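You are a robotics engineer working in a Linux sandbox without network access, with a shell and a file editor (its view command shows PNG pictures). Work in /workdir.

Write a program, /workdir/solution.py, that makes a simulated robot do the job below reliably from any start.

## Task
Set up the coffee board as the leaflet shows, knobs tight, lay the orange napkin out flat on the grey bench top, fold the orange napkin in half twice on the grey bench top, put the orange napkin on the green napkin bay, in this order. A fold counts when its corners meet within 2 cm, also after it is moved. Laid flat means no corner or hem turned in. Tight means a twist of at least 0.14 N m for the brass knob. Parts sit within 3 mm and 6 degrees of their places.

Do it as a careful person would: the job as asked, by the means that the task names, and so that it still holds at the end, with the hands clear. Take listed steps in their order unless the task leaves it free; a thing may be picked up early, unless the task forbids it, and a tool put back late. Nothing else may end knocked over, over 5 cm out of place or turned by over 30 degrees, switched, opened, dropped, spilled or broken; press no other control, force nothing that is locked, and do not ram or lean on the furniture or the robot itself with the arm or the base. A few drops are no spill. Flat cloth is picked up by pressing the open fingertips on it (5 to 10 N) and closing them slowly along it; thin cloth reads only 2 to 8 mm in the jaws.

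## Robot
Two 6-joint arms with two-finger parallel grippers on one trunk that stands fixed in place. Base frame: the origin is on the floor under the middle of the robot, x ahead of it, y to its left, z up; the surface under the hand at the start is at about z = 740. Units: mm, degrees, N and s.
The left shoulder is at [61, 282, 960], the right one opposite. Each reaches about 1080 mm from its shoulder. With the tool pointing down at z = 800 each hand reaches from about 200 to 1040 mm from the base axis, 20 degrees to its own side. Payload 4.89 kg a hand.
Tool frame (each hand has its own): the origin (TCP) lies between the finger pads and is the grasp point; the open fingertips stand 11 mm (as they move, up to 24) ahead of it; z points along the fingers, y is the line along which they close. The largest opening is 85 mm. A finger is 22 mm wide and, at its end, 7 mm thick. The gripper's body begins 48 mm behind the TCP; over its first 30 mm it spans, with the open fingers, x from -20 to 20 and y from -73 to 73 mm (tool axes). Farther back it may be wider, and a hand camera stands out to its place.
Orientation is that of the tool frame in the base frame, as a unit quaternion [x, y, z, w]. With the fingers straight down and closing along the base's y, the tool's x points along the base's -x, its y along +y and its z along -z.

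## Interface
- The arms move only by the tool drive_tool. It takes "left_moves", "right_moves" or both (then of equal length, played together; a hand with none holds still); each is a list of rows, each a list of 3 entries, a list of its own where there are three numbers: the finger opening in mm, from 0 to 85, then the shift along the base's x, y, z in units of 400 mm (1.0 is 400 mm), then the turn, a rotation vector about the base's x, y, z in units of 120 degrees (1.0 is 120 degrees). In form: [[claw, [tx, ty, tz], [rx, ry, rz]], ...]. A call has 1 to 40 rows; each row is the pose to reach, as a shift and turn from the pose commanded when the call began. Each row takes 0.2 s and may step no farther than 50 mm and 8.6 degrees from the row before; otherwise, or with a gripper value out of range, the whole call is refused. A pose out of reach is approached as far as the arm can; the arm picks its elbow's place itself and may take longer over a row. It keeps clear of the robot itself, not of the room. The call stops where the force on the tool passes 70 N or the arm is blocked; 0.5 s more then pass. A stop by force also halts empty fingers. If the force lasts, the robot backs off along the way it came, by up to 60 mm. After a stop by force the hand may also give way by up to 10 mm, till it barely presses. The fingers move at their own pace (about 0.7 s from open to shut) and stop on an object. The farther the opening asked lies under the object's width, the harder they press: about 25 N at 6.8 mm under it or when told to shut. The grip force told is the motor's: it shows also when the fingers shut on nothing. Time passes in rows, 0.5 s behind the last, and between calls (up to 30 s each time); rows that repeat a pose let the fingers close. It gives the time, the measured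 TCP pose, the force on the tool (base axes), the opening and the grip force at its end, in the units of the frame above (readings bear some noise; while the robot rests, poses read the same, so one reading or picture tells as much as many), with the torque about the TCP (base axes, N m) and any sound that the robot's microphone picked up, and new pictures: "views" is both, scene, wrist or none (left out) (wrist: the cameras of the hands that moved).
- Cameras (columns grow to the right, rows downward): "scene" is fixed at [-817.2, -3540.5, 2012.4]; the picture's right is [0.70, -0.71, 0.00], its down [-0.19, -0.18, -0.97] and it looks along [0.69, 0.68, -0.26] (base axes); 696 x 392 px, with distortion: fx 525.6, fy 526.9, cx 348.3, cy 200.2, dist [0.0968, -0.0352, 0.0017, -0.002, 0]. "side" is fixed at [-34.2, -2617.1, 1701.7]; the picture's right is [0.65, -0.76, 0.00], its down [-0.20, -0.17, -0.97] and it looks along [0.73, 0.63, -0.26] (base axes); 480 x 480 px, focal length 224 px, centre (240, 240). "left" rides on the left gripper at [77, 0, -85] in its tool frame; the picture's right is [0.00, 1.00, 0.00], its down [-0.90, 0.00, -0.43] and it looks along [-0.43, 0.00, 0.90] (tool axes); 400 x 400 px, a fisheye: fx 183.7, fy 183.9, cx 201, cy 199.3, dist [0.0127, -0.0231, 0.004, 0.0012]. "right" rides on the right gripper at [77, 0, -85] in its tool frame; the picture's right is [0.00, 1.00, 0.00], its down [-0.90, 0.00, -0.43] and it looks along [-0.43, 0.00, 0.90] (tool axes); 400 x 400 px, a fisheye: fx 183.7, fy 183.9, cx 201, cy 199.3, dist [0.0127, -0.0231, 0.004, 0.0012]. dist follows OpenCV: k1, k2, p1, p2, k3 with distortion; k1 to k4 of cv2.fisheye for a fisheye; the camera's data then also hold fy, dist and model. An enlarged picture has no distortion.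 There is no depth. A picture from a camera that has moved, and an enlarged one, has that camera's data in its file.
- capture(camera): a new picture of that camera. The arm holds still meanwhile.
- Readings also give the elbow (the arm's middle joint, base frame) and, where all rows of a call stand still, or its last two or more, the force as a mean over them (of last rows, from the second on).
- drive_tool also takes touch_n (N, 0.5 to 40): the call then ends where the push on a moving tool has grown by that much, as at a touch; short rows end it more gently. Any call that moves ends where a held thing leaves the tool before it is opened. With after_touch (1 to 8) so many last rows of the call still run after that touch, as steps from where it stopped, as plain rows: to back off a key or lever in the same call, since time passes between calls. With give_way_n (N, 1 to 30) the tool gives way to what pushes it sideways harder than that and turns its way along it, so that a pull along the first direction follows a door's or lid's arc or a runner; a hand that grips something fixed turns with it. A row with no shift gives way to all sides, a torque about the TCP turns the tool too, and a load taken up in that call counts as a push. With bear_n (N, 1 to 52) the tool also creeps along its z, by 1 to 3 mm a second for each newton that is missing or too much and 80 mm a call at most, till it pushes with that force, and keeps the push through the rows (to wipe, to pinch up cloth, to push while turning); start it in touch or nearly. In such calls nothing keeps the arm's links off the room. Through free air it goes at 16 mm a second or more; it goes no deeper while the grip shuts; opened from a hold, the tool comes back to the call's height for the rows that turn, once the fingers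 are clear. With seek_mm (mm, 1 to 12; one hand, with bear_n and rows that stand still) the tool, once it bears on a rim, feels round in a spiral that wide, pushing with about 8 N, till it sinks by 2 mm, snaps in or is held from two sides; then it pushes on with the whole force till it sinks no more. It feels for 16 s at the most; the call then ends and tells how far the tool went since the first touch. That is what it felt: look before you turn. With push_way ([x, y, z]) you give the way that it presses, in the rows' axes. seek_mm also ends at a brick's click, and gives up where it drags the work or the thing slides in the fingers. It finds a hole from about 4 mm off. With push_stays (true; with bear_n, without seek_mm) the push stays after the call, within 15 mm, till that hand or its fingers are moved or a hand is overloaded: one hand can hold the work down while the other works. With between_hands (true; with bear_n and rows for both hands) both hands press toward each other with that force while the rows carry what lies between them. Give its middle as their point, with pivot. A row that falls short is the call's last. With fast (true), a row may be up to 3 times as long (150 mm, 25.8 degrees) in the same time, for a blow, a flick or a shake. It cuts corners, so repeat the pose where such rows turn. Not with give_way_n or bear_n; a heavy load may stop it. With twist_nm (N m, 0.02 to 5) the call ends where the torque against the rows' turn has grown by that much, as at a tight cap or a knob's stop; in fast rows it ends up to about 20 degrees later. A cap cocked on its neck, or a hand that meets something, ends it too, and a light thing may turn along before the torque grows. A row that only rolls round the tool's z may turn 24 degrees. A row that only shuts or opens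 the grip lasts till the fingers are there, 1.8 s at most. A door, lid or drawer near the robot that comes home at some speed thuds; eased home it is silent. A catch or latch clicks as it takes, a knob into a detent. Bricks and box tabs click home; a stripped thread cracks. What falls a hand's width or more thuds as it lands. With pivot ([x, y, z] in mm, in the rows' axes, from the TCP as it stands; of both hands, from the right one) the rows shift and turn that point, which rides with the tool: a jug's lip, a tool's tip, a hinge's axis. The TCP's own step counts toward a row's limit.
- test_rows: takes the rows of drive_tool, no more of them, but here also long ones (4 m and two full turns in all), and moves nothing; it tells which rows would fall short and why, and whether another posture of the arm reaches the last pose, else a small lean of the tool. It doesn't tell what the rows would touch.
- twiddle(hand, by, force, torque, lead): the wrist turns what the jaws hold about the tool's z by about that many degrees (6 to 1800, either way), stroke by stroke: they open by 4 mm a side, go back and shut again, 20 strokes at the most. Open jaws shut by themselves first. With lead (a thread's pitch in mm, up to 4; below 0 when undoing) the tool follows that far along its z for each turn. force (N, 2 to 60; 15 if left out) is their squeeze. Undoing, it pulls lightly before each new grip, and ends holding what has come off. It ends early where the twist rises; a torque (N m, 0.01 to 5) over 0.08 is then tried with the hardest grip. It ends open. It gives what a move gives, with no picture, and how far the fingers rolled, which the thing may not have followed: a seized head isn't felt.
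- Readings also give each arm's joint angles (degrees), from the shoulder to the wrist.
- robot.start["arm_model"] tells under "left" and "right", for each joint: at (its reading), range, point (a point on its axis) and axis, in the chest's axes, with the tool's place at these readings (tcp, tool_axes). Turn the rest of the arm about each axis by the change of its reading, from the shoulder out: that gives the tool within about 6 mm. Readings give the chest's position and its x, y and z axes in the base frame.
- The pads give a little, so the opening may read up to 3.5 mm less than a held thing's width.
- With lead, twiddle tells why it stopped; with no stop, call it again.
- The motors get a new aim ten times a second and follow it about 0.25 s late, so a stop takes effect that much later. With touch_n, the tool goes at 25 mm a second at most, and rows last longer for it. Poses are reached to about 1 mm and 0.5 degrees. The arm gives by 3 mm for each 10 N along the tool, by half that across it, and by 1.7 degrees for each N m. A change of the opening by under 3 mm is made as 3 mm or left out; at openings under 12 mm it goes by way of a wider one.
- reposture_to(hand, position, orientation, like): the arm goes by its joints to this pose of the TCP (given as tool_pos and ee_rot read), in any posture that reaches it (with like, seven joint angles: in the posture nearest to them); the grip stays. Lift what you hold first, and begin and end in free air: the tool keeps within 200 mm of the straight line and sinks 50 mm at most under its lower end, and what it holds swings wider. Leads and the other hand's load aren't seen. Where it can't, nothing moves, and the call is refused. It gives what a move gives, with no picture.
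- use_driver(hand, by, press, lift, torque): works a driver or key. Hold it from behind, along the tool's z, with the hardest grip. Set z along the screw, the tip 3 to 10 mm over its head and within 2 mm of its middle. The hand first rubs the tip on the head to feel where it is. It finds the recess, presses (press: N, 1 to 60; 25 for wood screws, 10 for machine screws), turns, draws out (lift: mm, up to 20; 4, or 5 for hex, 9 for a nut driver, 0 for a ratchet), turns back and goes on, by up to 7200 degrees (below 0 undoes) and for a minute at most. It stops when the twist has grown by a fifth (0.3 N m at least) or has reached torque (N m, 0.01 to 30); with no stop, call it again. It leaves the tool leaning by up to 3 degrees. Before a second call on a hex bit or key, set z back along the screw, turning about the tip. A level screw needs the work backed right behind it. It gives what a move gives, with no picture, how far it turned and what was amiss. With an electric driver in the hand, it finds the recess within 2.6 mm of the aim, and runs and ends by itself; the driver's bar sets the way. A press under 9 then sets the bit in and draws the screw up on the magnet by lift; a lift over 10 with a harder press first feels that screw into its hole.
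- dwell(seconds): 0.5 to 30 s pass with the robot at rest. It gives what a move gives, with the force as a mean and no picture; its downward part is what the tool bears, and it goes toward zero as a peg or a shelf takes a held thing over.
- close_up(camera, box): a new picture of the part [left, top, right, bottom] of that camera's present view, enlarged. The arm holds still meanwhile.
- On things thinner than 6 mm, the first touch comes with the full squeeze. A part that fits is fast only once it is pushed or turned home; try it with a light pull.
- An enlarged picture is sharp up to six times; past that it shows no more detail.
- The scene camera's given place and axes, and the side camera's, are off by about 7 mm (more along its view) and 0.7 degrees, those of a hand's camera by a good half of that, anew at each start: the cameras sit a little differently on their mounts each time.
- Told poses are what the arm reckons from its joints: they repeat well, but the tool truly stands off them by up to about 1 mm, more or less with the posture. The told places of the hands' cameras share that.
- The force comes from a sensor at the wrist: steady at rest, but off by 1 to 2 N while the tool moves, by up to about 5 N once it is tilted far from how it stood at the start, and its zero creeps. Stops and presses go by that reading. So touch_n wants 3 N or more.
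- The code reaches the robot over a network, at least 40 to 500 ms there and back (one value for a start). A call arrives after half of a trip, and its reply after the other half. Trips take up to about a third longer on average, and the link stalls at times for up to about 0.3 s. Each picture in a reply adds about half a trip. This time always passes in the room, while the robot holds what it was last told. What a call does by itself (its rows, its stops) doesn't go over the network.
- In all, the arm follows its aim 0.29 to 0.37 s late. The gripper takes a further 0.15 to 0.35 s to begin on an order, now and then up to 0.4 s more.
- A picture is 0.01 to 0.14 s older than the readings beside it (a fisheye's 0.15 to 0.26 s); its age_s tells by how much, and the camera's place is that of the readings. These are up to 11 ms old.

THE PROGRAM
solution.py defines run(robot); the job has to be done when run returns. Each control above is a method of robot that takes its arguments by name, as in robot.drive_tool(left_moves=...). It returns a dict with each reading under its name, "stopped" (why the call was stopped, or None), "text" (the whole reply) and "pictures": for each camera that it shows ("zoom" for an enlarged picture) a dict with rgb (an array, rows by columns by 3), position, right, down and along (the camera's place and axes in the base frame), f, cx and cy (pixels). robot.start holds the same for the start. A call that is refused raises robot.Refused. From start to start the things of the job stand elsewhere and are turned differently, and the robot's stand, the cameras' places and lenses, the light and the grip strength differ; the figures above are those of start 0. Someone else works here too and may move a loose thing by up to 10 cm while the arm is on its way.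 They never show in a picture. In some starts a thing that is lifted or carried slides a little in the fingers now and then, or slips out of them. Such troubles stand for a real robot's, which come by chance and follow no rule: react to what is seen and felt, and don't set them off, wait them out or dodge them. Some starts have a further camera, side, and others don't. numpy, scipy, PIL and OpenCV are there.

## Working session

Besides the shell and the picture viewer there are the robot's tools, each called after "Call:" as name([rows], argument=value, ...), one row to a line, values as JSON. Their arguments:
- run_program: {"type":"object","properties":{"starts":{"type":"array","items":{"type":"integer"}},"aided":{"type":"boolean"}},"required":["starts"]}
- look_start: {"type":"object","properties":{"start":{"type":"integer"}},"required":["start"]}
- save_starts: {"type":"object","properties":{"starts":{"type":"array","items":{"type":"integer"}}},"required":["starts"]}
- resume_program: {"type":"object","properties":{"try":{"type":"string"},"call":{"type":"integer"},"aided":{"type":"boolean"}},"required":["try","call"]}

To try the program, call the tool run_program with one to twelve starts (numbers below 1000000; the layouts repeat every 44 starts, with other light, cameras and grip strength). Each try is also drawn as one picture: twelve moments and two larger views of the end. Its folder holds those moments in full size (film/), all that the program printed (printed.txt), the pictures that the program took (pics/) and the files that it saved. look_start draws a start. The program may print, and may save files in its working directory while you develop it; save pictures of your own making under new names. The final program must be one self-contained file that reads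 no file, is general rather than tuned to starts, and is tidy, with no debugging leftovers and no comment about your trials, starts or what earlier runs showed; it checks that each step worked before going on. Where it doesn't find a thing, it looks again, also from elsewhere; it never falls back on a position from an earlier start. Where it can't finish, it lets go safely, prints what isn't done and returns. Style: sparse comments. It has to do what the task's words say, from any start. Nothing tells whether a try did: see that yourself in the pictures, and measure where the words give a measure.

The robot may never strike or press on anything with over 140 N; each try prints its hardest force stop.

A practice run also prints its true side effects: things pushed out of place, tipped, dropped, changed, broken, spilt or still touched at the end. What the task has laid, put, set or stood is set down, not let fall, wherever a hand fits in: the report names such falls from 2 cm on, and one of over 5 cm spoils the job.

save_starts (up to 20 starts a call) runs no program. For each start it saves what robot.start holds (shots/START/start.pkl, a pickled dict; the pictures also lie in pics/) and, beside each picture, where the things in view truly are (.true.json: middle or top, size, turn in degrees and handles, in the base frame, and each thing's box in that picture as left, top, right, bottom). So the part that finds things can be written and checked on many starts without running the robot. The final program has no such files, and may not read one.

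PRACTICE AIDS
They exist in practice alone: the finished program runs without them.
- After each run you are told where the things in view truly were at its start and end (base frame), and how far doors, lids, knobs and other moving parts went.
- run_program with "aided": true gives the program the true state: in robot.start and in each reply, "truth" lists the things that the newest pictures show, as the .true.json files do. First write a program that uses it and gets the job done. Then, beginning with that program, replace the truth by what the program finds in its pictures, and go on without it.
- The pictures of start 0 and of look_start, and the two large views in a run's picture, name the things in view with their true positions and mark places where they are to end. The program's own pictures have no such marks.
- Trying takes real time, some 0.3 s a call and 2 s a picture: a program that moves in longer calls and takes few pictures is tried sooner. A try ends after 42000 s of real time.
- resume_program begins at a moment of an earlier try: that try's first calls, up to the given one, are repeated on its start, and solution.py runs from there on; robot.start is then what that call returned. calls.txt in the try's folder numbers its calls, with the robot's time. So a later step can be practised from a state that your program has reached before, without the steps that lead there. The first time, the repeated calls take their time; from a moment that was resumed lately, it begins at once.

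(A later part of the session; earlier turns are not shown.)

```bash
cd /workdir && cat src/h_cloth.py src/j_job.py
```

```text
# ---------------------------------------------------------------- seeing cloth

SIDE = 272.0
QUARTERS = np.array([(-1, 1, 0), (1, 1, 0), (1, -1, 0), (-1, -1, 0)], float)  # near left, far left, far right, near right


def largest(mask):
    labels, count = ndimage.label(ndimage.binary_opening(mask))
    return ndimage.binary_fill_holes(labels == np.bincount(labels[labels > 0]).argmax()) if count else labels > 0


class Sheet:
    """The napkin as some pictures show it, laid out on the level that it lies on."""

    def __init__(self, scene, views, centre, reach=330, board=None):
        self.views, self.grid = views, Grid.around(centre, reach, 1.5)
        self.level = BENCH + (12 if board else 2)
        points = self.grid.points(self.level)
        ground = np.abs(board.place.local(points) - BAY)[..., :2].max(-1) < 88 if board else points[..., 0] > scene.front + 5
        seen = [scene.open_to(view, points, [board]) & ground for view in views]
        self.masks = [largest(known & (likeness(view.tones(points), "orange") > 0.9)) for view, known in zip(views, seen)]
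        self.mask = largest(np.any(self.masks, 0) & np.all([mask | ~known for mask, known in zip(self.masks, seen)], 0))
        self.share = self.mask.sum() * (self.grid.pitch / SIDE) ** 2
        if self.share < 0.04:
            raise Trouble("the napkin is not where it was")
        fringe = ndimage.binary_dilation(self.mask, iterations=2)
        self.overhangs, self.cut = (fringe & ~ground).sum() > 10, (fringe & ground & ~np.any(seen, 0)).sum() > 10
        self.depths = ndimage.distance_transform_edt(self.mask) * self.grid.pitch
        self.middle = at(points[self.mask].mean(0), BENCH)
        cells = max(cv2.findContours(self.mask.astype(np.uint8), cv2.RETR_EXTERNAL, cv2.CHAIN_APPROX_NONE)[0], key=len)[:, 0]
        line = self.grid.place(ndimage.gaussian_filter1d(cells[:, ::-1].astype(float), 1.0, 0, mode="wrap"), BENCH)
        run = np.cumsum(norm(line - np.roll(line, 1, 0)))
        line = np.column_stack([np.interp(np.arange(0, run[-1], 2.0), run, c, period=run[-1]) for c in line.T])
        self.outline = line if np.cross(line, np.roll(line, -1, 0))[:, 2].sum() > 0 else line[::-1]
        centre, size, angle = cv2.minAreaRect(line[:, :2].astype(np.float32))
        self.place = Place(at(centre, BENCH), wrap(angle, 90))
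        self.size = np.array(size[::-1] if round((angle - self.place.yaw) / 90) % 2 else size)

    def depth(self, points):
        """How far points lie inside the outline."""
        return self.grid.read(self.depths, np.reshape(points, (-1, 3)))

    def angles(self, span):
        """The outline's inner angle at each of its points, between its neighbours this far away."""
        ahead, behind = (np.roll(self.outline, by, 0) - self.outline for by in (-span // 2, span // 2))
        return (heading(behind.T) - heading(ahead.T)) % 360

    def tips(self):
        """Where on the outline it comes to a point, and at what angle."""
        angles = (self.angles(16) + self.angles(40)) / 2
        index = np.flatnonzero((angles < 150) & (angles <= ndimage.minimum_filter1d(angles, 25, mode="wrap")))
        return index, angles[index]

    def corner(self, guess, outward):
        """The farthest point of the cloth in that direction near the guess; two pictures give its height."""
        found = []
        for view, mask in zip(self.views, self.masks):
            points = self.grid.place(np.argwhere(mask), self.level)
            points = points[norm((points - guess)[:, :2]) < 50]
            if len(points):
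                far = points @ outward
                point = points[far > far.max() - 1.5].mean(0) + 0.7 * outward
                if view.shows(ring(point, 7, 8)).all():
                    found.append((point, (view.eye - point) / (view.eye[2] - self.level)))
        if not found:
            raise Trouble("a corner of the napkin is hidden")
        (a, up_a), (b, up_b) = found[0], found[-1]
        rise = np.clip((a - b) @ (up_b - up_a) / ((up_b - up_a) @ (up_b - up_a) + 1e-3), -1, 25)
        return (a + b + rise * (up_a + up_b)) / 2

    def corners(self):
        outwards = unit(self.place.rot.apply(QUARTERS))
        return np.array([self.corner(self.outline[(self.outline @ outward).argmax()], outward) for outward in outwards])

    def chamfers(self):
        """How far each corner falls short of the point where its two hems would meet."""
        shorts = []
        for outward in unit(self.place.rot.apply(QUARTERS)):
            line = np.roll(self.outline, -(self.outline @ outward).argmax(), 0)
            hems = line[9:24], line[-24:-9]
            normals = [np.cross(hem[-1] - hem[0], UP)[:2] for hem in hems]
            meeting = np.linalg.lstsq(normals, [normal @ hem.mean(0)[:2] for normal, hem in zip(normals, hems)], rcond=0.05)[0]
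            shorts.append((meeting - line[0, :2]) @ outward[:2])
        return np.array(shorts)

    def squareness(self):
        """The shortest side, and the bluntest corner's angle."""
        index = (self.outline @ self.place.rot.apply(QUARTERS).T).argmax(0)
        corners = self.outline[index]
        return norm(corners - np.roll(corners, 1, 0)).min(), self.angles(30)[index].max()


# ---------------------------------------------------------------- moving the hands on cloth

def fingertips(point, height=0.0, opening=0.0):
    """The TCP that puts the upright fingertips this high over a point of the bench."""
    return at(point, BENCH + height + tip(opening))


def bulk(hand, pos, turn, opening=0.0):
    """The hand, wrist and forearm as balls (x, y, z, radius)."""
    rot, half = frame(*turn), opening / 2
    balls = np.array([(0, 0, 10, 14 + half), (0, 0, -35, 36 + half), (0, 39 + half / 4, -62, 27), (0, -39 - half / 4, -62, 27),
                      (-35, 0, -100, 28), (45, 0, -100, 28), (80, 0, -100, 26), (0, 0, -150, 48), (0, 0, -hand.length, 64)], float)
    balls[:, :3] = rot.apply(balls[:, :3]) + pos
    joint = hand.posture(pos, rot)[3]
    back = unit(hand.base + 450 * UP - joint)
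    arm = [(*point, 62) for point in ((joint + balls[-1, :3]) / 2, joint, joint + 110 * back, joint + 220 * back)]
    return np.r_[balls, arm]


def hands_apart(poses, opening):
    """The gap between the two arms in these poses."""
    a, b = (bulk(hand, pos, turn, opening) for hand, (pos, turn) in poses.items())
    return (norm(a[:, None, :3] - b[:, :3]) - a[:, None, 3] - b[:, 3]).min()


def arm_room(scene, hand, pos, turn):
    """The gap between the wrist or forearm and the nearest thing."""
    balls = bulk(hand, pos, turn)[7:]
    return min((np.hypot(*np.maximum(thing.gaps(balls[:, :3]), 0)) - balls[:, 3:]).min() for thing in scene.things)


def move(stops, **options):
    """Takes one hand or both through their stops, and makes sure that they got there."""
    hand = next(iter(stops))
    reply = hand.bot.together(*map(stops.get, hand.bot.hands), **options) if len(stops) == 2 else hand.go(*stops[hand], **options)
    guarded(reply)
    for hand, own in stops.items():
        goals = [stop[0] for stop in own if stop[0] is not None]
        if goals and norm(hand.pos - goals[-1]) > 12:
            log('SHORT', hand.name, hand.pos, goals[-1], hand.turn, hand.bot.now[hand.name + '_joint angles'], reply['text'][-300:])  #dev
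            raise Trouble(f"the {hand.name} hand did not get to its place")


def bring(scene, poses, opening):
    """Brings one hand or both to poses (position, turn); a hand with none makes way."""
    for hand in poses if len(poses) == 1 else ():
        if abs(hand.other.pos[1] - poses[hand][0][1]) < 400 or abs(hand.other.pos[1] - hand.pos[1]) < 250:
            park(scene, hand.other)
    move({hand: way_to(scene, hand, pos, turn, opening) for hand, (pos, turn) in poses.items()})


def look(scene, reach=240):
    """Finds the napkin on the bench, with one camera on either side above it."""
    spots = [(scene.front + 170, scene.one(BOARD).place.pos[1] + y) for y in (-400, -650, -150, 100)]
    for _ in range(8):
        centre = at(scene.napkin, BENCH)
        above = at(np.maximum(centre + [20, 0, 0], [scene.front + 100, -np.inf, 0]), 1040)
        bring(scene, {hand: (within_reach(hand, above + [0, 150 * hand.side, 0], (0, 0)), (0, 0)) for hand in scene.bot.hands}, 85)
        try:
            sheet = Sheet(scene, [close_up(hand, ring(centre, reach)) for hand in scene.bot.hands], centre, reach + 90)
            scene.napkin = sheet.middle
            if not sheet.cut or reach > 300:
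                return sheet
        except Trouble:
            if reach > 300:
                scene.napkin, spots = spots[0], spots[1:] + spots[:1]
        reach = min(reach + 110, 320)
    raise Lost("the napkin is not to be found on the bench")


def touch_down(scene, pins, opening, height=50, level=0.0):
    """Stands the fingertips just over the cloth; pins gives each hand its point and yaw."""
    bring(scene, {hand: (fingertips(point, level + height), (yaw, 0)) for hand, (point, yaw) in pins.items()}, opening)
    move({hand: [(fingertips(point, level + 3, opening),), (None,)] for hand, (point, _) in pins.items()}, step=20)


def bear(paths, force):
    """Presses down along paths of (opening, level shift, turn)."""
    for hand, rows in paths.items():
        hand.claw, hand.turn[0] = float(rows[-1][0]), hand.turn[0] + rows[-1][2]
    moves = {hand.name + "_moves": [[float(claw), list(at(shift, 0) / 400), [0, 0, turn / 120]] for claw, shift, turn in rows]
             for hand, rows in paths.items()}
    guarded(hand.bot.call("drive_tool", **moves, bear_n=force))


def lift_off(hands, height=60):
    move({hand: [(hand.pos + 14 * UP,), (hand.pos + height * UP,)] for hand in hands}, step=15)


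def ramp(count):
    """Shares of a move in so many steps, with a rest before and after."""
    count = int(np.clip(np.ceil(count), 1, 35))
    return np.r_[0, 0, 0, np.arange(1, count + 1) / count, 1, 1]


def slide(scene, sheet, centre, goal, turn=0.0, hand=None):
    """Presses on the napkin and takes it along: its point centre goes to the goal, and it turns about it."""
    centre, goal = at(centre, BENCH), at(goal, BENCH)
    count = int(norm(goal - centre) / 330) + 1
    best = (-np.inf,)
    spots = sheet.grid.points(BENCH)[::5, ::5][sheet.mask[::5, ::5]]
    ends = goal + spin(turn).apply(spots - centre)
    lead = (spots - sheet.middle) @ (goal - centre) / (norm(goal - centre) + 3 * abs(turn) + 1e-6)
    for yaw in np.arange(-75, 91, 15.0):
        firm = np.min([sheet.depth(spots + by * way(yaw + 90)) for by in (-44, 44)], 0)
        merit = 4 * np.minimum(firm, 24) + 0.3 * lead - 0.2 * norm(spots - sheet.middle) - abs(yaw + turn / 2) / 30
        merit -= 5 * np.maximum(scene.front + 22 + 44 * abs(way(yaw + turn)[1]) - ends[:, 0], 0)
        best = max(best, (merit.max(), yaw, merit.argmax()))
    _, yaw, k = best
    ways = [(spots[k], yaw), (ends[k], yaw + turn)]
    hand = hand or max(scene.bot.hands, key=lambda hand: min(hand.posture(fingertips(p), frame(y))[0] for p, y in ways))
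    touch_down(scene, {hand: ways[0]}, 80, 75)
    for part in range(count):
        shares = (part + ramp(max(norm(ends[k] - spots[k]) / 10, abs(turn) / 6) / count)) / count
        path = [centre + (goal - centre) * s + spin(turn * s).apply(spots[k] - centre) for s in shares]
        bear({hand: [(80, point - path[0], turn * (s - shares[0])) for point, s in zip(path, shares)]}, 4)
    lift_off([hand])
    scene.napkin, scene.hems = goal + spin(turn).apply(sheet.middle - centre), scene.hems + turn


def pull(scene, paths, turns):
    """Both hands press on the napkin and take two of its points along their paths, turning as they go."""
    hands = scene.bot.hands
    touch_down(scene, {hand: (path[0], -turns[-1] / 2) for hand, path in zip(hands, paths)}, 16)
    bear({hand: [(16, point - path[0], turn) for point, turn in zip(path, turns)] for hand, path in zip(hands, paths)}, 5)
    log('  pull', turns[-1], [hand.force for hand in hands])  #dev
    lift_off(hands)


def wipe_hem(scene, sheet):
    """Slides the near hem over the bench's edge and back, which unrolls whatever is tucked under it."""
    hand, centre = scene.bot.right, sheet.place.pos
    for lead, goal in ((-25, scene.front + sheet.size[0] / 2 - 65), (sheet.size[0] / 2 - 55, workplace(scene)[0])):
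        shift = np.array([goal - centre[0], 0, 0])
        touch_down(scene, {hand: (centre + [lead, 0, 0], 0)}, 80)
        bear({hand: [(80, s * shift, 0) for s in ramp(norm(shift) / 11)]}, 4)
        lift_off([hand])
        scene.napkin = centre = centre + shift


def has_cloth(hand):
    return hand.claw == 0 and 0.7 < hand.width < 14


def check_cloth(hands):
    if not all(map(has_cloth, hands)):
        raise Trouble("the napkin slipped out of the fingers")


def pinch(scene, nips, opening, level=0.0):
    """Gathers the cloth under the fingertips; where there is room the inner finger stays, so as not to pull against the other hand."""
    inward = {hand: way(yaw - 90 * hand.side) for hand, (_, yaw) in nips.items()}
    creep = (len(nips) - 1) / 2
    while creep > 0 and hands_apart({hand: (fingertips(point + creep * opening * inward[hand]), (yaw, 0))
                                     for hand, (point, yaw) in nips.items()}, 0) < 0:
        creep -= 0.0625
    touch_down(scene, nips, opening, level=level)
    claws = [opening] * 5 + list(range(opening - 4, 2, -4)) + [0] * 4
    bear({hand: [(claw, inward[hand] * (opening - claw) * creep, 0) for claw in claws] for hand in nips}, 7)
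    move({hand: [(hand.pos + 14 * UP,), (None,)] for hand in nips}, step=7)
    log('  pinch', opening, creep, [(hand.name, hand.width, hand.force[1]) for hand in nips])  #dev


def tauten(bot, most):
    """Draws the hands apart until the cloth between them is tight; tells how far they went in all."""
    across, before = unit(at(bot.left.pos - bot.right.pos, 0)), norm(bot.left.pos - bot.right.pos)
    steps = np.linspace(0, most / 2, int(np.clip(most / 4, 2, 40)) + 1)[1:]
    bot.call("drive_tool", **{hand.name + "_moves": [[0, list(across * hand.side * step / 400), [0, 0, 0]] for step in steps]
                              for hand in bot.hands}, touch_n=3)
    log('  taut', before, norm(bot.left.pos - bot.right.pos), [(hand.width, hand.force[1]) for hand in bot.hands])  #dev
    return norm(bot.left.pos - bot.right.pos) - before


def carry(bot, stops, step=35.0):
    """Moves the cloth between the upright hands through stops (x, y, fingertip height), turning it to face ahead."""
    across, middle = at(bot.left.pos - bot.right.pos, 0), (bot.left.pos + bot.right.pos) / 2
    now, paths = np.r_[middle - fingertips((0, 0)), heading(across) - 90], {hand: [] for hand in bot.hands}
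    first = now[3]
    for stop in stops:
        goal = np.r_[stop, 0]
        for state in np.linspace(now, goal, int(abs(now[3]) / 12) + 2)[1:]:
            for hand in bot.hands:
                point = at(state, 0) + hand.side * norm(across) / 2 * way(state[3] + 90)
                paths[hand].append((fingertips(point, state[2]), (hand.turn[0] + state[3] - first, 0)))
        now = goal
    move({hand: path + [(None,)] for hand, path in paths.items()}, step=step)


def draw_back(hands):
    """Draws the open fingers out lengthwise, and takes the hands up and upright."""
    backs = {hand: hand.pos - hand.rot.apply(50 * UP) for hand in hands}
    move({hand: [(back,)] for hand, back in backs.items()}, step=12)
    move({hand: [(at(back, max(back[2], 900)),), (at(back, max(back[2], 960)), (0, 0, 0))] for hand, back in backs.items()})


# ---------------------------------------------------------------- gripping cloth by its faces

def sidelong(hand, point, height, flip=0.0, opening=0.0):
    """The stop that puts the lower pad's tip there, the hand lying along the bench's edge; flip 1 turns it over."""
    across = np.interp(point[1] * hand.side, (-190, -90), (1, 0))  # reaching across, the wrist nears the bench and its stop
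    turn = (-hand.side * (76 + 28 * flip), 54 - 5 * across, -hand.side * (90 + (165 - 12 * across) * flip))
    below = frame(*turn[:2]).apply([opening / 2, 0, tip(opening)])
    return at(point, BENCH + height) - below, turn, opening


def scoop(scene, corners, depth):
    """Takes corners that hang over the bench's front edge between the pads; tells where the pads' tips are."""
    tips = {hand: np.array([scene.front - 13, corner[1] - hand.side * depth, BENCH]) for hand, corner in corners.items()}
    clear = {hand: point + [0, hand.side * (depth + 25), 0] for hand, point in tips.items()}
    halfway = {hand: (at(point + [20, 45 * hand.side, 0], 900), (-41 * hand.side, 25, -45 * hand.side)) for hand, point in clear.items()}
    bring(scene, halfway, 78)
    move({hand: [sidelong(hand, point, 50, 0, 78), (None,)] for hand, point in clear.items()}, step=40)
    move({hand: [sidelong(hand, clear[hand], -44, 0, 78), sidelong(hand, point, -44, 0, 78), (None,)]
          for hand, point in tips.items()}, step=15)
    move({hand: [sidelong(hand, point, 0, 0, 78), (None,)] +
          [sidelong(hand, point, 2, 0, opening) for opening in (64, 50, 37, 24, 12, 0, 0, 0, 0)]
          for hand, point in tips.items()}, step=8)
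    log('  scoop', [(hand.width, hand.force) for hand in tips])  #dev
    if not all(map(has_cloth, tips)):
        move({hand: [sidelong(hand, point, 0, 0, 78)] * 4 + [sidelong(hand, point, -30, 0, 78)] for hand, point in tips.items()}, step=15)
        raise Trouble("a corner of the napkin missed the pads")
    return tips
# ---------------------------------------------------------------- the whole job

def clear_bench(scene):
    """Sets the post holder aside if it stands where the napkin is to lie."""
    holder, line = scene.one(HOLDER), scene.front + 350
    follow_holder(scene)
    scene.note_cloth(picture(scene.bot.right))
    depth = np.ptp(holder.place.world(HOLDER.shell)[:, 0]) / 2
    if holder.place.pos[0] - depth < line:
        spots = [at((line + depth + 10, holder.place.pos[1] - by), BENCH) for by in range(0, 250, 50)]
        relocate(scene, holder, [Place(spot, holder.place.yaw) for spot in spots if scene.room_for(holder, spot, holder.place.yaw) > 15])


def let_go(scene):
    """Lowers whatever a hand still holds until it bears, opens the hand and takes it up."""
    for hand in scene.bot.hands:
        if hand.claw <= hand.width - 0.7 and hand.pos[2] < 1150:
            hand.go((at(hand.pos, BENCH + 30),), step=5, touch_n=5)
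        hand.grip(min(hand.width + 16, 85))
        hand.go((at(hand.pos, max(hand.pos[2], 1000)),), (None, (0, 0), 85), step=20)


def run(robot):
    scene = Scene(Bot(robot))
    undone = ["setting up the coffee board", "laying the napkin flat, folding it and putting it on its bay"]
    try:
        survey(scene)
        set_up_board(scene)
        board_done(scene)  #dev
        undone.pop(0)
        clear_bench(scene)
        fold_and_stow(scene)
        log('NAPKIN DONE', scene.bot.now['time'])  #dev
        undone.pop(0)
    except (Trouble, Lost) as reason:
        log('TROUBLE', repr(reason))  #dev
        print(f"Not done: {'; '.join(undone)} ({reason}).")
        let_go(scene)
    try:
        scene.cloth = np.zeros((0, 3))
        for holder in [holder for holder in scene.all(HOLDER) if holder.home is not None]:
            relocate(scene, holder, [holder.home])
        for hand in scene.bot.hands:
            park(scene, hand)
    except (Trouble, Lost) as reason:
        log('TROUBLE', repr(reason))  #dev
        print(f"Not done: tidying up ({reason}).")
        let_go(scene)
```

```bash
cd /workdir && cat src/g_board.py
```

```text
# ---------------------------------------------------------------- handling rigid parts

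def clearing(kind):
    """The opening with which the fingers pass the thing."""
    return min(85.0, kind.width + 14)


def holds(hand, kind):
    return hand.claw < kind.width and abs(hand.width - kind.width + 1.0) < 3.5


def tool(hand):
    return Place(hand.pos, hand.rot)


def grip_point(scene, kind, place, turn):
    inset = min(15.0, (kind.height - kind.depth) / 2)
    pos = place.world((kind.depth + inset) * UP) - frame(*turn).apply((tip(kind.width) - inset) * UP)
    lean, floor = np.radians(abs(turn[1])), BENCH + 1.5
    if place.lean > 12 and kind.width > 30 and lean < 0.1 and scene.one(BOARD).gaps(pos)[0].min() < kind.width / 2 + 22:
        floor = BENCH + 16.8  # it has rolled up to the board, and one finger must stay above that
    return at(pos, max(pos[2], floor + tip(kind.width) * np.cos(lean) + 11 * np.sin(lean)))


def grips(scene, hand, thing, place, tilts=(0,), spare=12):
    """The ways in which the hand can hold the thing at this place, as (cost, side, turn, tilt against its axis)."""
    kind, ways = thing.kind, []
    facing = place.yaw if kind.period or place.lean < 1 else heading(place.axis)
    for side, flip, tilt in itertools.product(kind.sides or range(0, 180, 15), (0, 180), tilts):
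        yaw = wrap(facing + side + flip)
        turn, askew = (yaw, wrap(tilt + place.tilt(yaw))), abs(place.axis @ way(yaw + 90))
        pos = grip_point(scene, kind, place, turn)
        if askew < (0.4 if kind.width < 60 else 0.1) and abs(turn[1]) < 53 and hand.reaches(pos, turn, spare) and hand.reaches(pos + 70 * UP, turn, 1):
            cost = scene.crowding(body(hand, pos, turn, clearing(kind)), [thing])
            cost += sum(norm(wrap(np.subtract(turn, miss))) < 12 for miss in thing.missed if place is thing.place)
            if cost < np.inf:
                ways.append((cost + abs(turn[1]) / 150 + (yaw / 600) ** 2 + 20 * askew ** 2, side + flip, turn, tilt))
    return ways


def pairing(kind, takes, puts):
    """The cheapest way to take and put with one grip, as (cost, turn to take, turn to put)."""
    pairs = [(take[0] + put[0], take[2], put[2]) for take in takes for put in puts
             if take[3] == put[3] and (not kind.period or abs(wrap(take[1] - put[1], kind.period)) < 1)]
    return min(pairs, default=(np.inf,))


def free_spots(scene, thing, hand, yaw):
    """Bare spots of the bench where the hand could stand the thing, the near and roomy first."""
    spots = Grid((scene.front + 50, -300), (900, 760), 20).points(BENCH).reshape(-1, 3)
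    room = scene.room_for(thing, spots, yaw)
    order = np.argsort(norm(spots - thing.place.pos) / 25 - np.minimum(room, 50))
    return [spots[k] for k in order if room[k] > 6 and hand.reaches(spots[k] + 100 * UP, (0, 0), 30)]


def cheapest(options):
    best = min(options, key=lambda option: option[0], default=[np.inf])
    return best[1:] if best[0] < np.inf else None


def route(scene, thing, goal):
    """The grips, hand and place for the next leg; a thing beyond one hand's reach goes by a free spot on the bench."""
    kind, hands, tilts = thing.kind, scene.bot.hands, (0, 15, -15, 30, -30, 42, -42)
    puts = {hand: grips(scene, hand, thing, goal, spare=25) for hand in hands}
    options = [(*pairing(kind, grips(scene, hand, thing, thing.place), puts[hand]), hand, goal) for hand in hands]
    for hand in hands if min(option[0] for option in options) > 1.6 else ():
        takes = grips(scene, hand, thing, thing.place, tilts)
        leaning, tried = {take[3] for take in sorted(takes)[:8]}, []
        if takes and kind is not KNOB:
            cost, *turns = pairing(kind, takes, grips(scene, hand, thing, goal, tilts[1:5], 25))
            options.append((cost + 1.0, *turns, hand, goal))
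        for spot in free_spots(scene, thing, hand, goal.yaw) if takes else ():
            rest = Place(spot, goal.yaw)
            if len(tried) < 5 and all(norm(spot - other) > 35 for other in tried):
                onward = min(pairing(kind, grips(scene, last, thing, rest, spare=25), puts[last])[0] for last in hands)
                if onward < np.inf:
                    cost, *turns = pairing(kind, takes, grips(scene, hand, thing, rest, leaning))
                    options.append((cost + onward + (2.5 if kind is POST else 0.6), *turns, hand, rest))
                    tried.append(spot)
    return cheapest(options)


def righting(scene, thing, goal):
    """The grips, hand and place that stand a fallen thing up, or else lay it where that can be done."""
    kind, options = thing.kind, []
    standing, lying = (np.outer((1, -1), tilts).ravel() for tilts in ((15, 30, 38, 45, 52), (70, 90, 110, 133)))
    for hand in scene.bot.hands:
        takes, spots = grips(scene, hand, thing, thing.place, [0, *standing, *lying]), []
        for spot in free_spots(scene, thing, hand, goal.yaw) if takes else ():
            spots += [spot] * (len(spots) < 6 and all(norm(spot - other) > 70 for other in spots))
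        rests = [(0, Place(spot, goal.yaw)) for spot in spots] + [(-2, goal)] * (kind is POST)
        for spot, yaw, lean in itertools.product(spots, (90, -90), kind.upright.leans[1:2]):
            rest = Place(spot, yaw) * resting(kind, lean)
            if scene.room(kind.hull(rest), [thing]).min() > 5:
                rests += [(3 + min(grips(scene, hand, thing, rest, standing), default=[np.inf])[0], rest)]
        for extra, rest in rests:
            cost, *turns = pairing(kind, takes, grips(scene, hand, thing, rest, {take[3] for take in takes}, 25))
            options.append((cost + extra + norm(rest.pos - thing.place.pos) / 1500, *turns, hand, rest))
    return cheapest(options)


def lower(hand, goal, turn, step=5.0, touch=5.0):
    """Down to the goal, ending early at a touch; tells how much of the way is left."""
    reply = hand.go((goal, turn), step=step, touch_n=touch)
    if "left the tool" in (reply["stopped"] or ""):
        raise Trouble("the held thing slipped out")
    return hand.pos[2] - goal[2]


def take(scene, hand, thing, turn):
    """Looks at the thing from just above, grips and lifts it; False where it has to be planned anew."""
    kind = thing.kind
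    pos, rise = grip_point(scene, kind, thing.place, turn), kind.height - kind.depth + 32
    travel(scene, hand, pos + rise * UP, turn, 85)
    place = pinpoint(hand, kind, thing.place, 8, True)
    if place is None:
        refind(scene, thing)
        return False
    log(' seen', kind.name, place.pos, 'moved', place.pos - thing.place.pos, versus(scene.bot, kind.name, place))  #dev
    turned = wrap(place.yaw - thing.place.yaw) if kind.period else 0.0
    moved, thing.place = norm(place.pos - thing.place.pos), place
    if moved > 4 or abs(turned) > 8:
        return False
    turn = (turn[0] + turned, turn[1])
    pos = grip_point(scene, kind, place, turn)
    guarded(hand.go((pos + (rise - 22) * UP, turn, clearing(kind)), (None,), (None,)))
    if lower(hand, pos, turn) < 2.5:
        hand.grip(max(kind.width - 8, 0))
    log(' gripped', kind.name, hand.width, hand.pos - pos, hand.force, scene.bot.now[hand.name + '_grasp_force'])  #dev
    if not holds(hand, kind):
        thing.missed.append(turn)
        withdraw(hand, kind)
        return False
    thing.held = tool(hand).inverse() * place
    axis = thing.held.rot.apply(UP)
    thing.held = Place(thing.held.pos * [1, 0, 1], Rot.from_rotvec(np.cross(axis, axis * [1, 0, 1])) * thing.held.rot)
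    thing.gripped = thing.held
    guarded(hand.go((hand.pos + 28 * UP,), step=10))
    return True


def withdraw(hand, kind):
    hand.grip(clearing(kind))
    guarded(hand.go((hand.pos + (kind.height - kind.depth + 32) * UP,), (None, None, 85), (None,), (None,), step=20))


def check_hold(hand, thing):
    """Measures how the thing sits in the fingers now, for it may have slid down in them."""
    kind, first, last = thing.kind, tool(hand) * thing.gripped, tool(hand) * thing.held
    if not holds(hand, kind):
        raise Trouble(f"the {kind.name} slipped out")
    view = close_up(hand, np.r_[kind.hull(last, 6), kind.hull(last) - 12 * UP, kind.hull(last) + 4 * UP])
    starts = [Place(first.pos - by * UP, first.rot) for by in range(-9 * (kind is POST), 19, 3)] + [last]
    slack, axes = [0.7, 0.5, 1.2, 1, 1.2, 3 * (kind is MUG)], tool(hand)
    if kind is LID:
        # Held by its short knob, it tips between the pads where its plug meets the rim.
        slack, axes = [0.15, 0.3, 1.2, 0.3, 2.5, 0], tool(hand) * Place((tip(kind.width) - 5) * UP)
        starts += [axes * Place(np.zeros(3), Rot.from_euler("y", by, degrees=True)) * axes.inverse() * last for by in (-9, -5, 5, 9)]
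    places = [fit(kind.edges, start, [view], slack, (2, 1.2, 0.7, 0.5), axes) for start in starts]
    thing.place = max(places, key=lambda place: support(kind.edges, place, view) - norm(place.pos - last.pos) / 200)
    keep('held_' + kind.name.replace(' ', '_'), view, (thing.place.pos, thing.place.rot.as_quat()))  #dev
    log(' held', kind.name, hand.width, 'change', thing.place.pos - first.pos, (thing.place.rot * first.rot.inv()).as_rotvec(degrees=True), support(kind.edges, thing.place, view), versus(hand.bot, kind.name, thing.place))  #dev
    thing.held = tool(hand).inverse() * thing.place


def aim(thing, goal, yaw):
    """The tool pose, near this yaw, that brings the held thing level onto the goal."""
    axis = thing.held.rot.apply(UP)
    tilt = wrap(np.degrees(np.arctan2(-axis[0], -axis[2])) + goal.tilt(yaw))
    if thing.kind.period:
        yaw += wrap(goal.yaw - Place(np.zeros(3), frame(yaw, tilt) * thing.held.rot).yaw, thing.kind.period)
    return goal.pos - frame(yaw, tilt).apply(thing.held.pos), (yaw, tilt)


def hover(scene, hand, thing, goal, yaw, height):
    pos, turn = aim(thing, goal, yaw)
    travel(scene, hand, pos + height * UP, turn, load=thing)
    check_hold(hand, thing)


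def descend(hand, thing, goal, entry):
    """Lets the held thing down until it bears; tells how far above the goal it then stands."""
    pos, turn = aim(thing, goal, hand.turn[0])
    level = max(hand.pos[2] + 3, pos[2] + entry + 3)
    guarded(hand.go((at(hand.pos, level),), (at(pos, level), turn), (None,)))
    if level < pos[2] + entry + 6 or lower(hand, pos + (entry + 4) * UP, turn) < 2:
        for _ in range(3):
            if entry and norm((hand.pos - pos)[:2]) > 0.25:
                hand.shift(at(pos - hand.pos, 0), 2)
        lower(hand, pos - 5 * UP, turn, 0.8 if entry in range(1, 20) else 1.5, 3.5)
    if hand.pos[2] - pos[2] > entry + 2 or thing.kind is LID:
        check_hold(hand, thing)
    thing.place = tool(hand) * thing.held
    log(' down', thing.kind.name, thing.place.pos - goal.pos, hand.force, versus(hand.bot, thing.kind.name, thing.place))  #dev
    return thing.place.pos[2] - goal.pos[2]


def hemmed_in(hand):
    """Whether the held thing meets a wall on either side, as it does in its socket."""
    across, forces = hand.rot.apply([0, 1, 0]), []
    hand.shift(3 * UP, 2)
    for by in (2, -4, 2):
        hand.shift(by * across, 3)
        hand.shift([0, 0, 0], 2)
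        forces.append(hand.force @ across)
    hand.shift(-2 * UP, 2)
    log(' hemmed', np.array(forces))  #dev
    return abs(forces[1] - forces[0]) > 2


def set_down(scene, hand, thing, rest, yaw):
    """Stands the held thing on a bare spot of the bench."""
    for _ in range(4):
        hover(scene, hand, thing, rest, yaw, 40)
        scene.note_cloth(picture(hand))
        if scene.room_for(thing, rest.pos, rest.yaw) > 0:
            if descend(hand, thing, rest, 0) < 3:
                if rest.lean < 1:
                    thing.kind, thing.place = thing.kind.upright, Place(at(thing.place.pos, BENCH), thing.place.yaw)
                return withdraw(hand, thing.kind)
            scene.cloth = np.r_[scene.cloth, [rest.pos]]
        rest, yaw = next_spot(scene, hand, thing), hand.turn[0]
    raise Lost(f"there is no bare spot for the {thing.kind.name}")


def next_spot(scene, hand, thing):
    for spot in free_spots(scene, thing, hand, thing.place.yaw):
        rest = Place(spot, thing.place.yaw)
        pos, turn = aim(thing, rest, hand.turn[0])
        if hand.reaches(pos, turn) and scene.crowding(body(hand, pos, turn, clearing(thing.kind)), [thing]) < 1:
            return rest
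    raise Lost(f"there is no bare spot for the {thing.kind.name}")


def check_board(scene, hand):
    """Where the board lies as seen from the hand's present pose."""
    board = scene.one(BOARD)
    view = close_up(hand, board.place.world(dots((-15, 200), (-105, 105), 16)))
    place = fit(BOARD.edges, board.place, [view], doubt(BOARD, 2, 1, 1, 0.2), (5, 3, 2, 1.2, 0.8, 0.5))
    keep('board', view, (place.pos, place.rot.as_quat()))  #dev
    log(' board', place.pos - board.place.pos, place.yaw - board.place.yaw, place.lean, support(BOARD.edges, place, view))  #dev
    if support(BOARD.edges, place, view) < 0.35:
        return None
    place = Place(at(place.pos, BENCH), place.yaw)
    if norm(place.pos - board.place.pos) > 1.5:
        scene.move_board(place)
    return place


def offset_of(hand, edges, place):
    """How far a part that is to take another stands off its place on the board."""
    points = place.world(np.concatenate([edge(place.local(hand.pos)) for edge in edges])[:, 0])
    view = close_up(hand, points[:, None] + ring(np.zeros(3), 12, 4))
    starts = [Place(place.pos + shift, place.rot) for shift in (np.zeros(3), *ring(np.zeros(3), 1.8, 6))]
    found = max((fit(edges, start, [view], [1.5, 1.5, 0, 0, 0, 0], (1.5, 1, 0.7, 0.5)) for start in starts),
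                key=lambda found: support(edges, found, view) - norm(found.pos - place.pos) / 40)
    keep('guide', view, (found.pos, found.rot.as_quat()))  #dev
    log(' guide', found.pos - place.pos, support(edges, found, view))  #dev
    return (found.pos - place.pos) * (support(edges, found, view) > 0.5)


def insert(scene, hand, thing, seat, yaw, entry, guide):
    """Carries the held thing over its seat and feels for the way in; tells whether it went home."""
    kind = thing.kind
    pecks = sorted(dots(range(-3, 4), range(-2, 3), 0), key=lambda peck: np.hypot(peck[0], 1.6 * peck[1]))
    for attempt in range(4):
        hover(scene, hand, thing, scene.one(BOARD).place * seat, yaw, entry + 32)
        board, yaw = check_board(scene, hand), hand.turn[0]
        if board is None:
            return False
        goal = board * seat
        if guide is not None:
            goal.pos += offset_of(hand, STUD if guide.kind is POST else guide.kind.edges, board * guide.seat)
        for peck in [pecks[max(attempt - 1, 0)]] if kind is KNOB else pecks[:11 + 8 * attempt]:
            nudge = spin(yaw).apply(peck) * (0.8 if kind is POST else 1.3)
            left = descend(hand, thing, Place(goal.pos + nudge, goal.rot), entry)
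            if kind is LID and thing.place.lean > 3.5:
                continue
            if left < np.clip(entry / 2 - 1.5, 2, 10) and (kind is not POST or hemmed_in(hand)):
                log(' in', kind.name, attempt, peck)  #dev
                return True
            if not entry / 2 < left < entry + 3:
                break
        if kind is KNOB:
            # It may have caught the thread, and would then pull the post out.
            guarded(hand.go((None, (yaw + 60, hand.turn[1]))))
        if abs(hand.turn[1]) > 35:
            break
    return False


def screw_down(hand):
    """Turns a knob that sits on its stud until it is tight."""
    for _ in range(7):
        reply = hand.bot.call("twiddle", hand=hand.name, by=1800, force=20, torque=0.2, lead=1.0)
        hand.claw, hand.turn[0] = hand.width, heading(hand.rot.apply([-1, 0, 0]))
        log(' twiddle', reply['stopped'], reply.get('fingers rolled'), hand.pos, reply.get('sound'))  #dev
        said = reply["stopped"] or ""
        twist = re.search(r"about (\d+\.\d+) N m", said)
        if "torque asked for" in said or twist and float(twist[1]) > 0.165:
            return
        if "nothing" in said:
            raise Trouble("the knob came off its stud")
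    print("Not confirmed: one knob did not reach the full twist.")


def sits_right(scene, hand, thing, goal):
    """Looks at a part that has been let go, if need be from two more sides."""
    kind = thing.kind
    thing.place = goal
    for swing in (0, 70, -140):
        if swing:
            turn = (hand.turn[0] + swing, 0)
            travel(scene, hand, within_reach(hand, goal.pos + (kind.height + 70) * UP, turn), turn, 85)
        place = pinpoint(hand, kind, goal, 5, True)
        if place is not None:
            log(' after', kind.name, place.pos - goal.pos, wrap(place.yaw - goal.yaw, kind.period or 1), versus(scene.bot, kind.name, goal))  #dev
            thing.place = place
            if norm(place.pos - goal.pos) < 2.6 and abs(wrap(place.yaw - goal.yaw, kind.period or 1)) < 5 and place.lean < 4:
                return True
            if place.lean > 7:
                break
    return False


def relocate(scene, thing, rests):
    """Stands a thing on the handiest of these places."""
    kind, tilts = thing.kind.upright, (0, 15, 30)
    for _ in range(6):
        takes = {hand: grips(scene, hand, thing, thing.place, tilts) for hand in scene.bot.hands}
        plan = cheapest([(*pairing(kind, takes[hand], grips(scene, hand, thing, rest, tilts)), hand, rest)
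                         for hand in scene.bot.hands for rest in rests])
        if plan is None:
            break
        taking, putting, hand, rest = plan
        try:
            park(scene, hand.other)
            if take(scene, hand, thing, taking):
                thing.home = thing.home or thing.place
                set_down(scene, hand, thing, rest, putting[0])
                thing.place = pinpoint(hand, kind, thing.place, 8, True) or thing.place
                log('relocated', kind.name, thing.place.pos, thing.place.yaw, 'for', rest.pos, rest.yaw, 'from', thing.home.pos, thing.home.yaw)  #dev
                if norm(thing.place.pos - rest.pos) < 15:
                    return
        except Trouble as trouble:
            log(' trouble', trouble)  #dev
            make_safe(scene, hand, thing)
    raise Lost(f"the {kind.name} could not be moved")


def make_room(scene, thing):
    """Stands the nearest loose part farther off, so that the fingers can get at the thing."""
    hull, fast = thing.kind.hull(thing.place), [BOARD, LEAFLET, POST] + [HOLDER] * (thing.kind is POST)
    loose = [other for other in scene.things if other is not thing and other.seat is None
             and other.kind not in fast and other.gaps(hull)[0].min() < 50]
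    if not loose:
        raise Lost(f"neither hand can get at the {thing.kind.name}")
    other = min(loose, key=lambda other: other.gaps(hull)[0].min() - other.kind.height / 4)
    spots = free_spots(scene, other, scene.bot.hands[int(other.place.pos[1] < 60)], other.place.yaw)
    log('make room', other.kind.name)  #dev
    relocate(scene, other, [Place(spot, other.place.yaw) for spot in spots if norm(spot - hull).min() > 110][:12:3])


def install(scene, thing, seat, entry, guide=None, final=None):
    """Brings one part to its seat on the board; entry is how deep it goes in, guide the part that takes it."""
    kind, hand, upset = thing.kind.upright, scene.bot.left, False
    for _ in range(14):
        try:
            if upset:
                make_safe(scene, hand, thing)
            goal, upset = scene.one(BOARD).place * seat, False
            plan = (righting if thing.kind is not kind or thing.place.lean > 12 else route)(scene, thing, goal)
            if plan is None:
                make_room(scene, thing)
                continue
            taking, putting, hand, rest = plan
            log('route', kind.name, hand.name, np.array(taking), np.array(putting), 'relay' if rest is not goal else '', rest.pos, round(rest.lean))  #dev
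            park(scene, hand.other)
            if not take(scene, hand, thing, taking):
                continue
            if rest is not goal:
                set_down(scene, hand, thing, rest, putting[0])
            elif not insert(scene, hand, thing, seat, putting[0], entry, guide):
                set_down(scene, hand, thing, next_spot(scene, hand, thing), hand.turn[0])
                recheck_board(scene, hand)
            else:
                if kind is KNOB:
                    screw_down(hand)
                withdraw(hand, kind)
                board = check_board(scene, hand) or scene.one(BOARD).place
                if sits_right(scene, hand, thing, board * (final or seat)) or kind is KNOB:
                    thing.seat = final or seat
                    return
        except Trouble as trouble:
            log(' trouble', trouble, hand.width, hand.pos, [x for x in true(scene.bot, {v: k for k, v in _NM.items()}[kind.name])])  #dev
            upset = True
    raise Lost(f"the {kind.name} could not be put in its place")


def make_safe(scene, hand, thing):
    """After a mishap: stands down what the hand still holds, and gets the hand clear."""
    hand.turn[0] = heading(hand.rot.apply([0, 1, 0])) - 90
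    if thing.held is not None and holds(hand, thing.kind):
        thing.place = tool(hand) * thing.held
        set_down(scene, hand, thing, next_spot(scene, hand, thing), hand.turn[0])
    else:
        dropped = hand.claw < thing.kind.width and norm((hand.pos - thing.place.pos)[:2]) > 25
        withdraw(hand, thing.kind)
        if dropped:
            thing.place = Place(at((hand.pos + thing.place.pos) / 2, BENCH))
            refind(scene, thing)


def recheck_board(scene, hand):
    """Finds the board anew, and moves its parts along with it."""
    board = scene.one(BOARD)
    look_over(scene, hand, board.place.pos - [60, 0, 0])
    chart = Chart(picture(hand), Grid.around(board.place.pos, 380, 2.0))
    _, guess = chart.search(BOARD, Grid.around(board.place.pos, 120, 3.0), yaws=board.place.yaw + np.arange(-12, 13, 3.0))[0]
    scene.move_board(pinpoint(hand, BOARD, guess, 10, True) or board.place)


def set_up_board(scene):
    """The leaflet's steps: posts, mug, bridge, knobs, dripper, filter, the three pots, the lid."""
    def seat(xy, z):
        return Place(at(xy, z))

    posts = sorted(scene.all(POST), key=lambda post: -post.place.pos[1])
    for post, socket in zip(posts, SOCKETS):
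        install(scene, post, seat(socket, 8), 19)
    install(scene, scene.one(MUG), seat(WELLS["mug"], 8), 8)
    install(scene, scene.one(BRIDGE), seat(WELLS["mug"], 118), 20)
    for knob, post, socket in zip(scene.all(KNOB), posts, SOCKETS):
        install(scene, knob, seat(socket, 134.4), 4, post, seat(socket, 128))
    install(scene, scene.one(DRIPPER), seat(WELLS["mug"], 116.5), 12, scene.one(BRIDGE))
    install(scene, scene.one(FILTER), seat(WELLS["mug"], 136), 42)
    for kind in (SUGAR, MILK, GLASS):
        install(scene, scene.one(kind), seat(WELLS[kind.name], 8), 8)
    install(scene, scene.one(LID), seat(WELLS["sugar pot"], 41.7), 7, scene.one(SUGAR))
```

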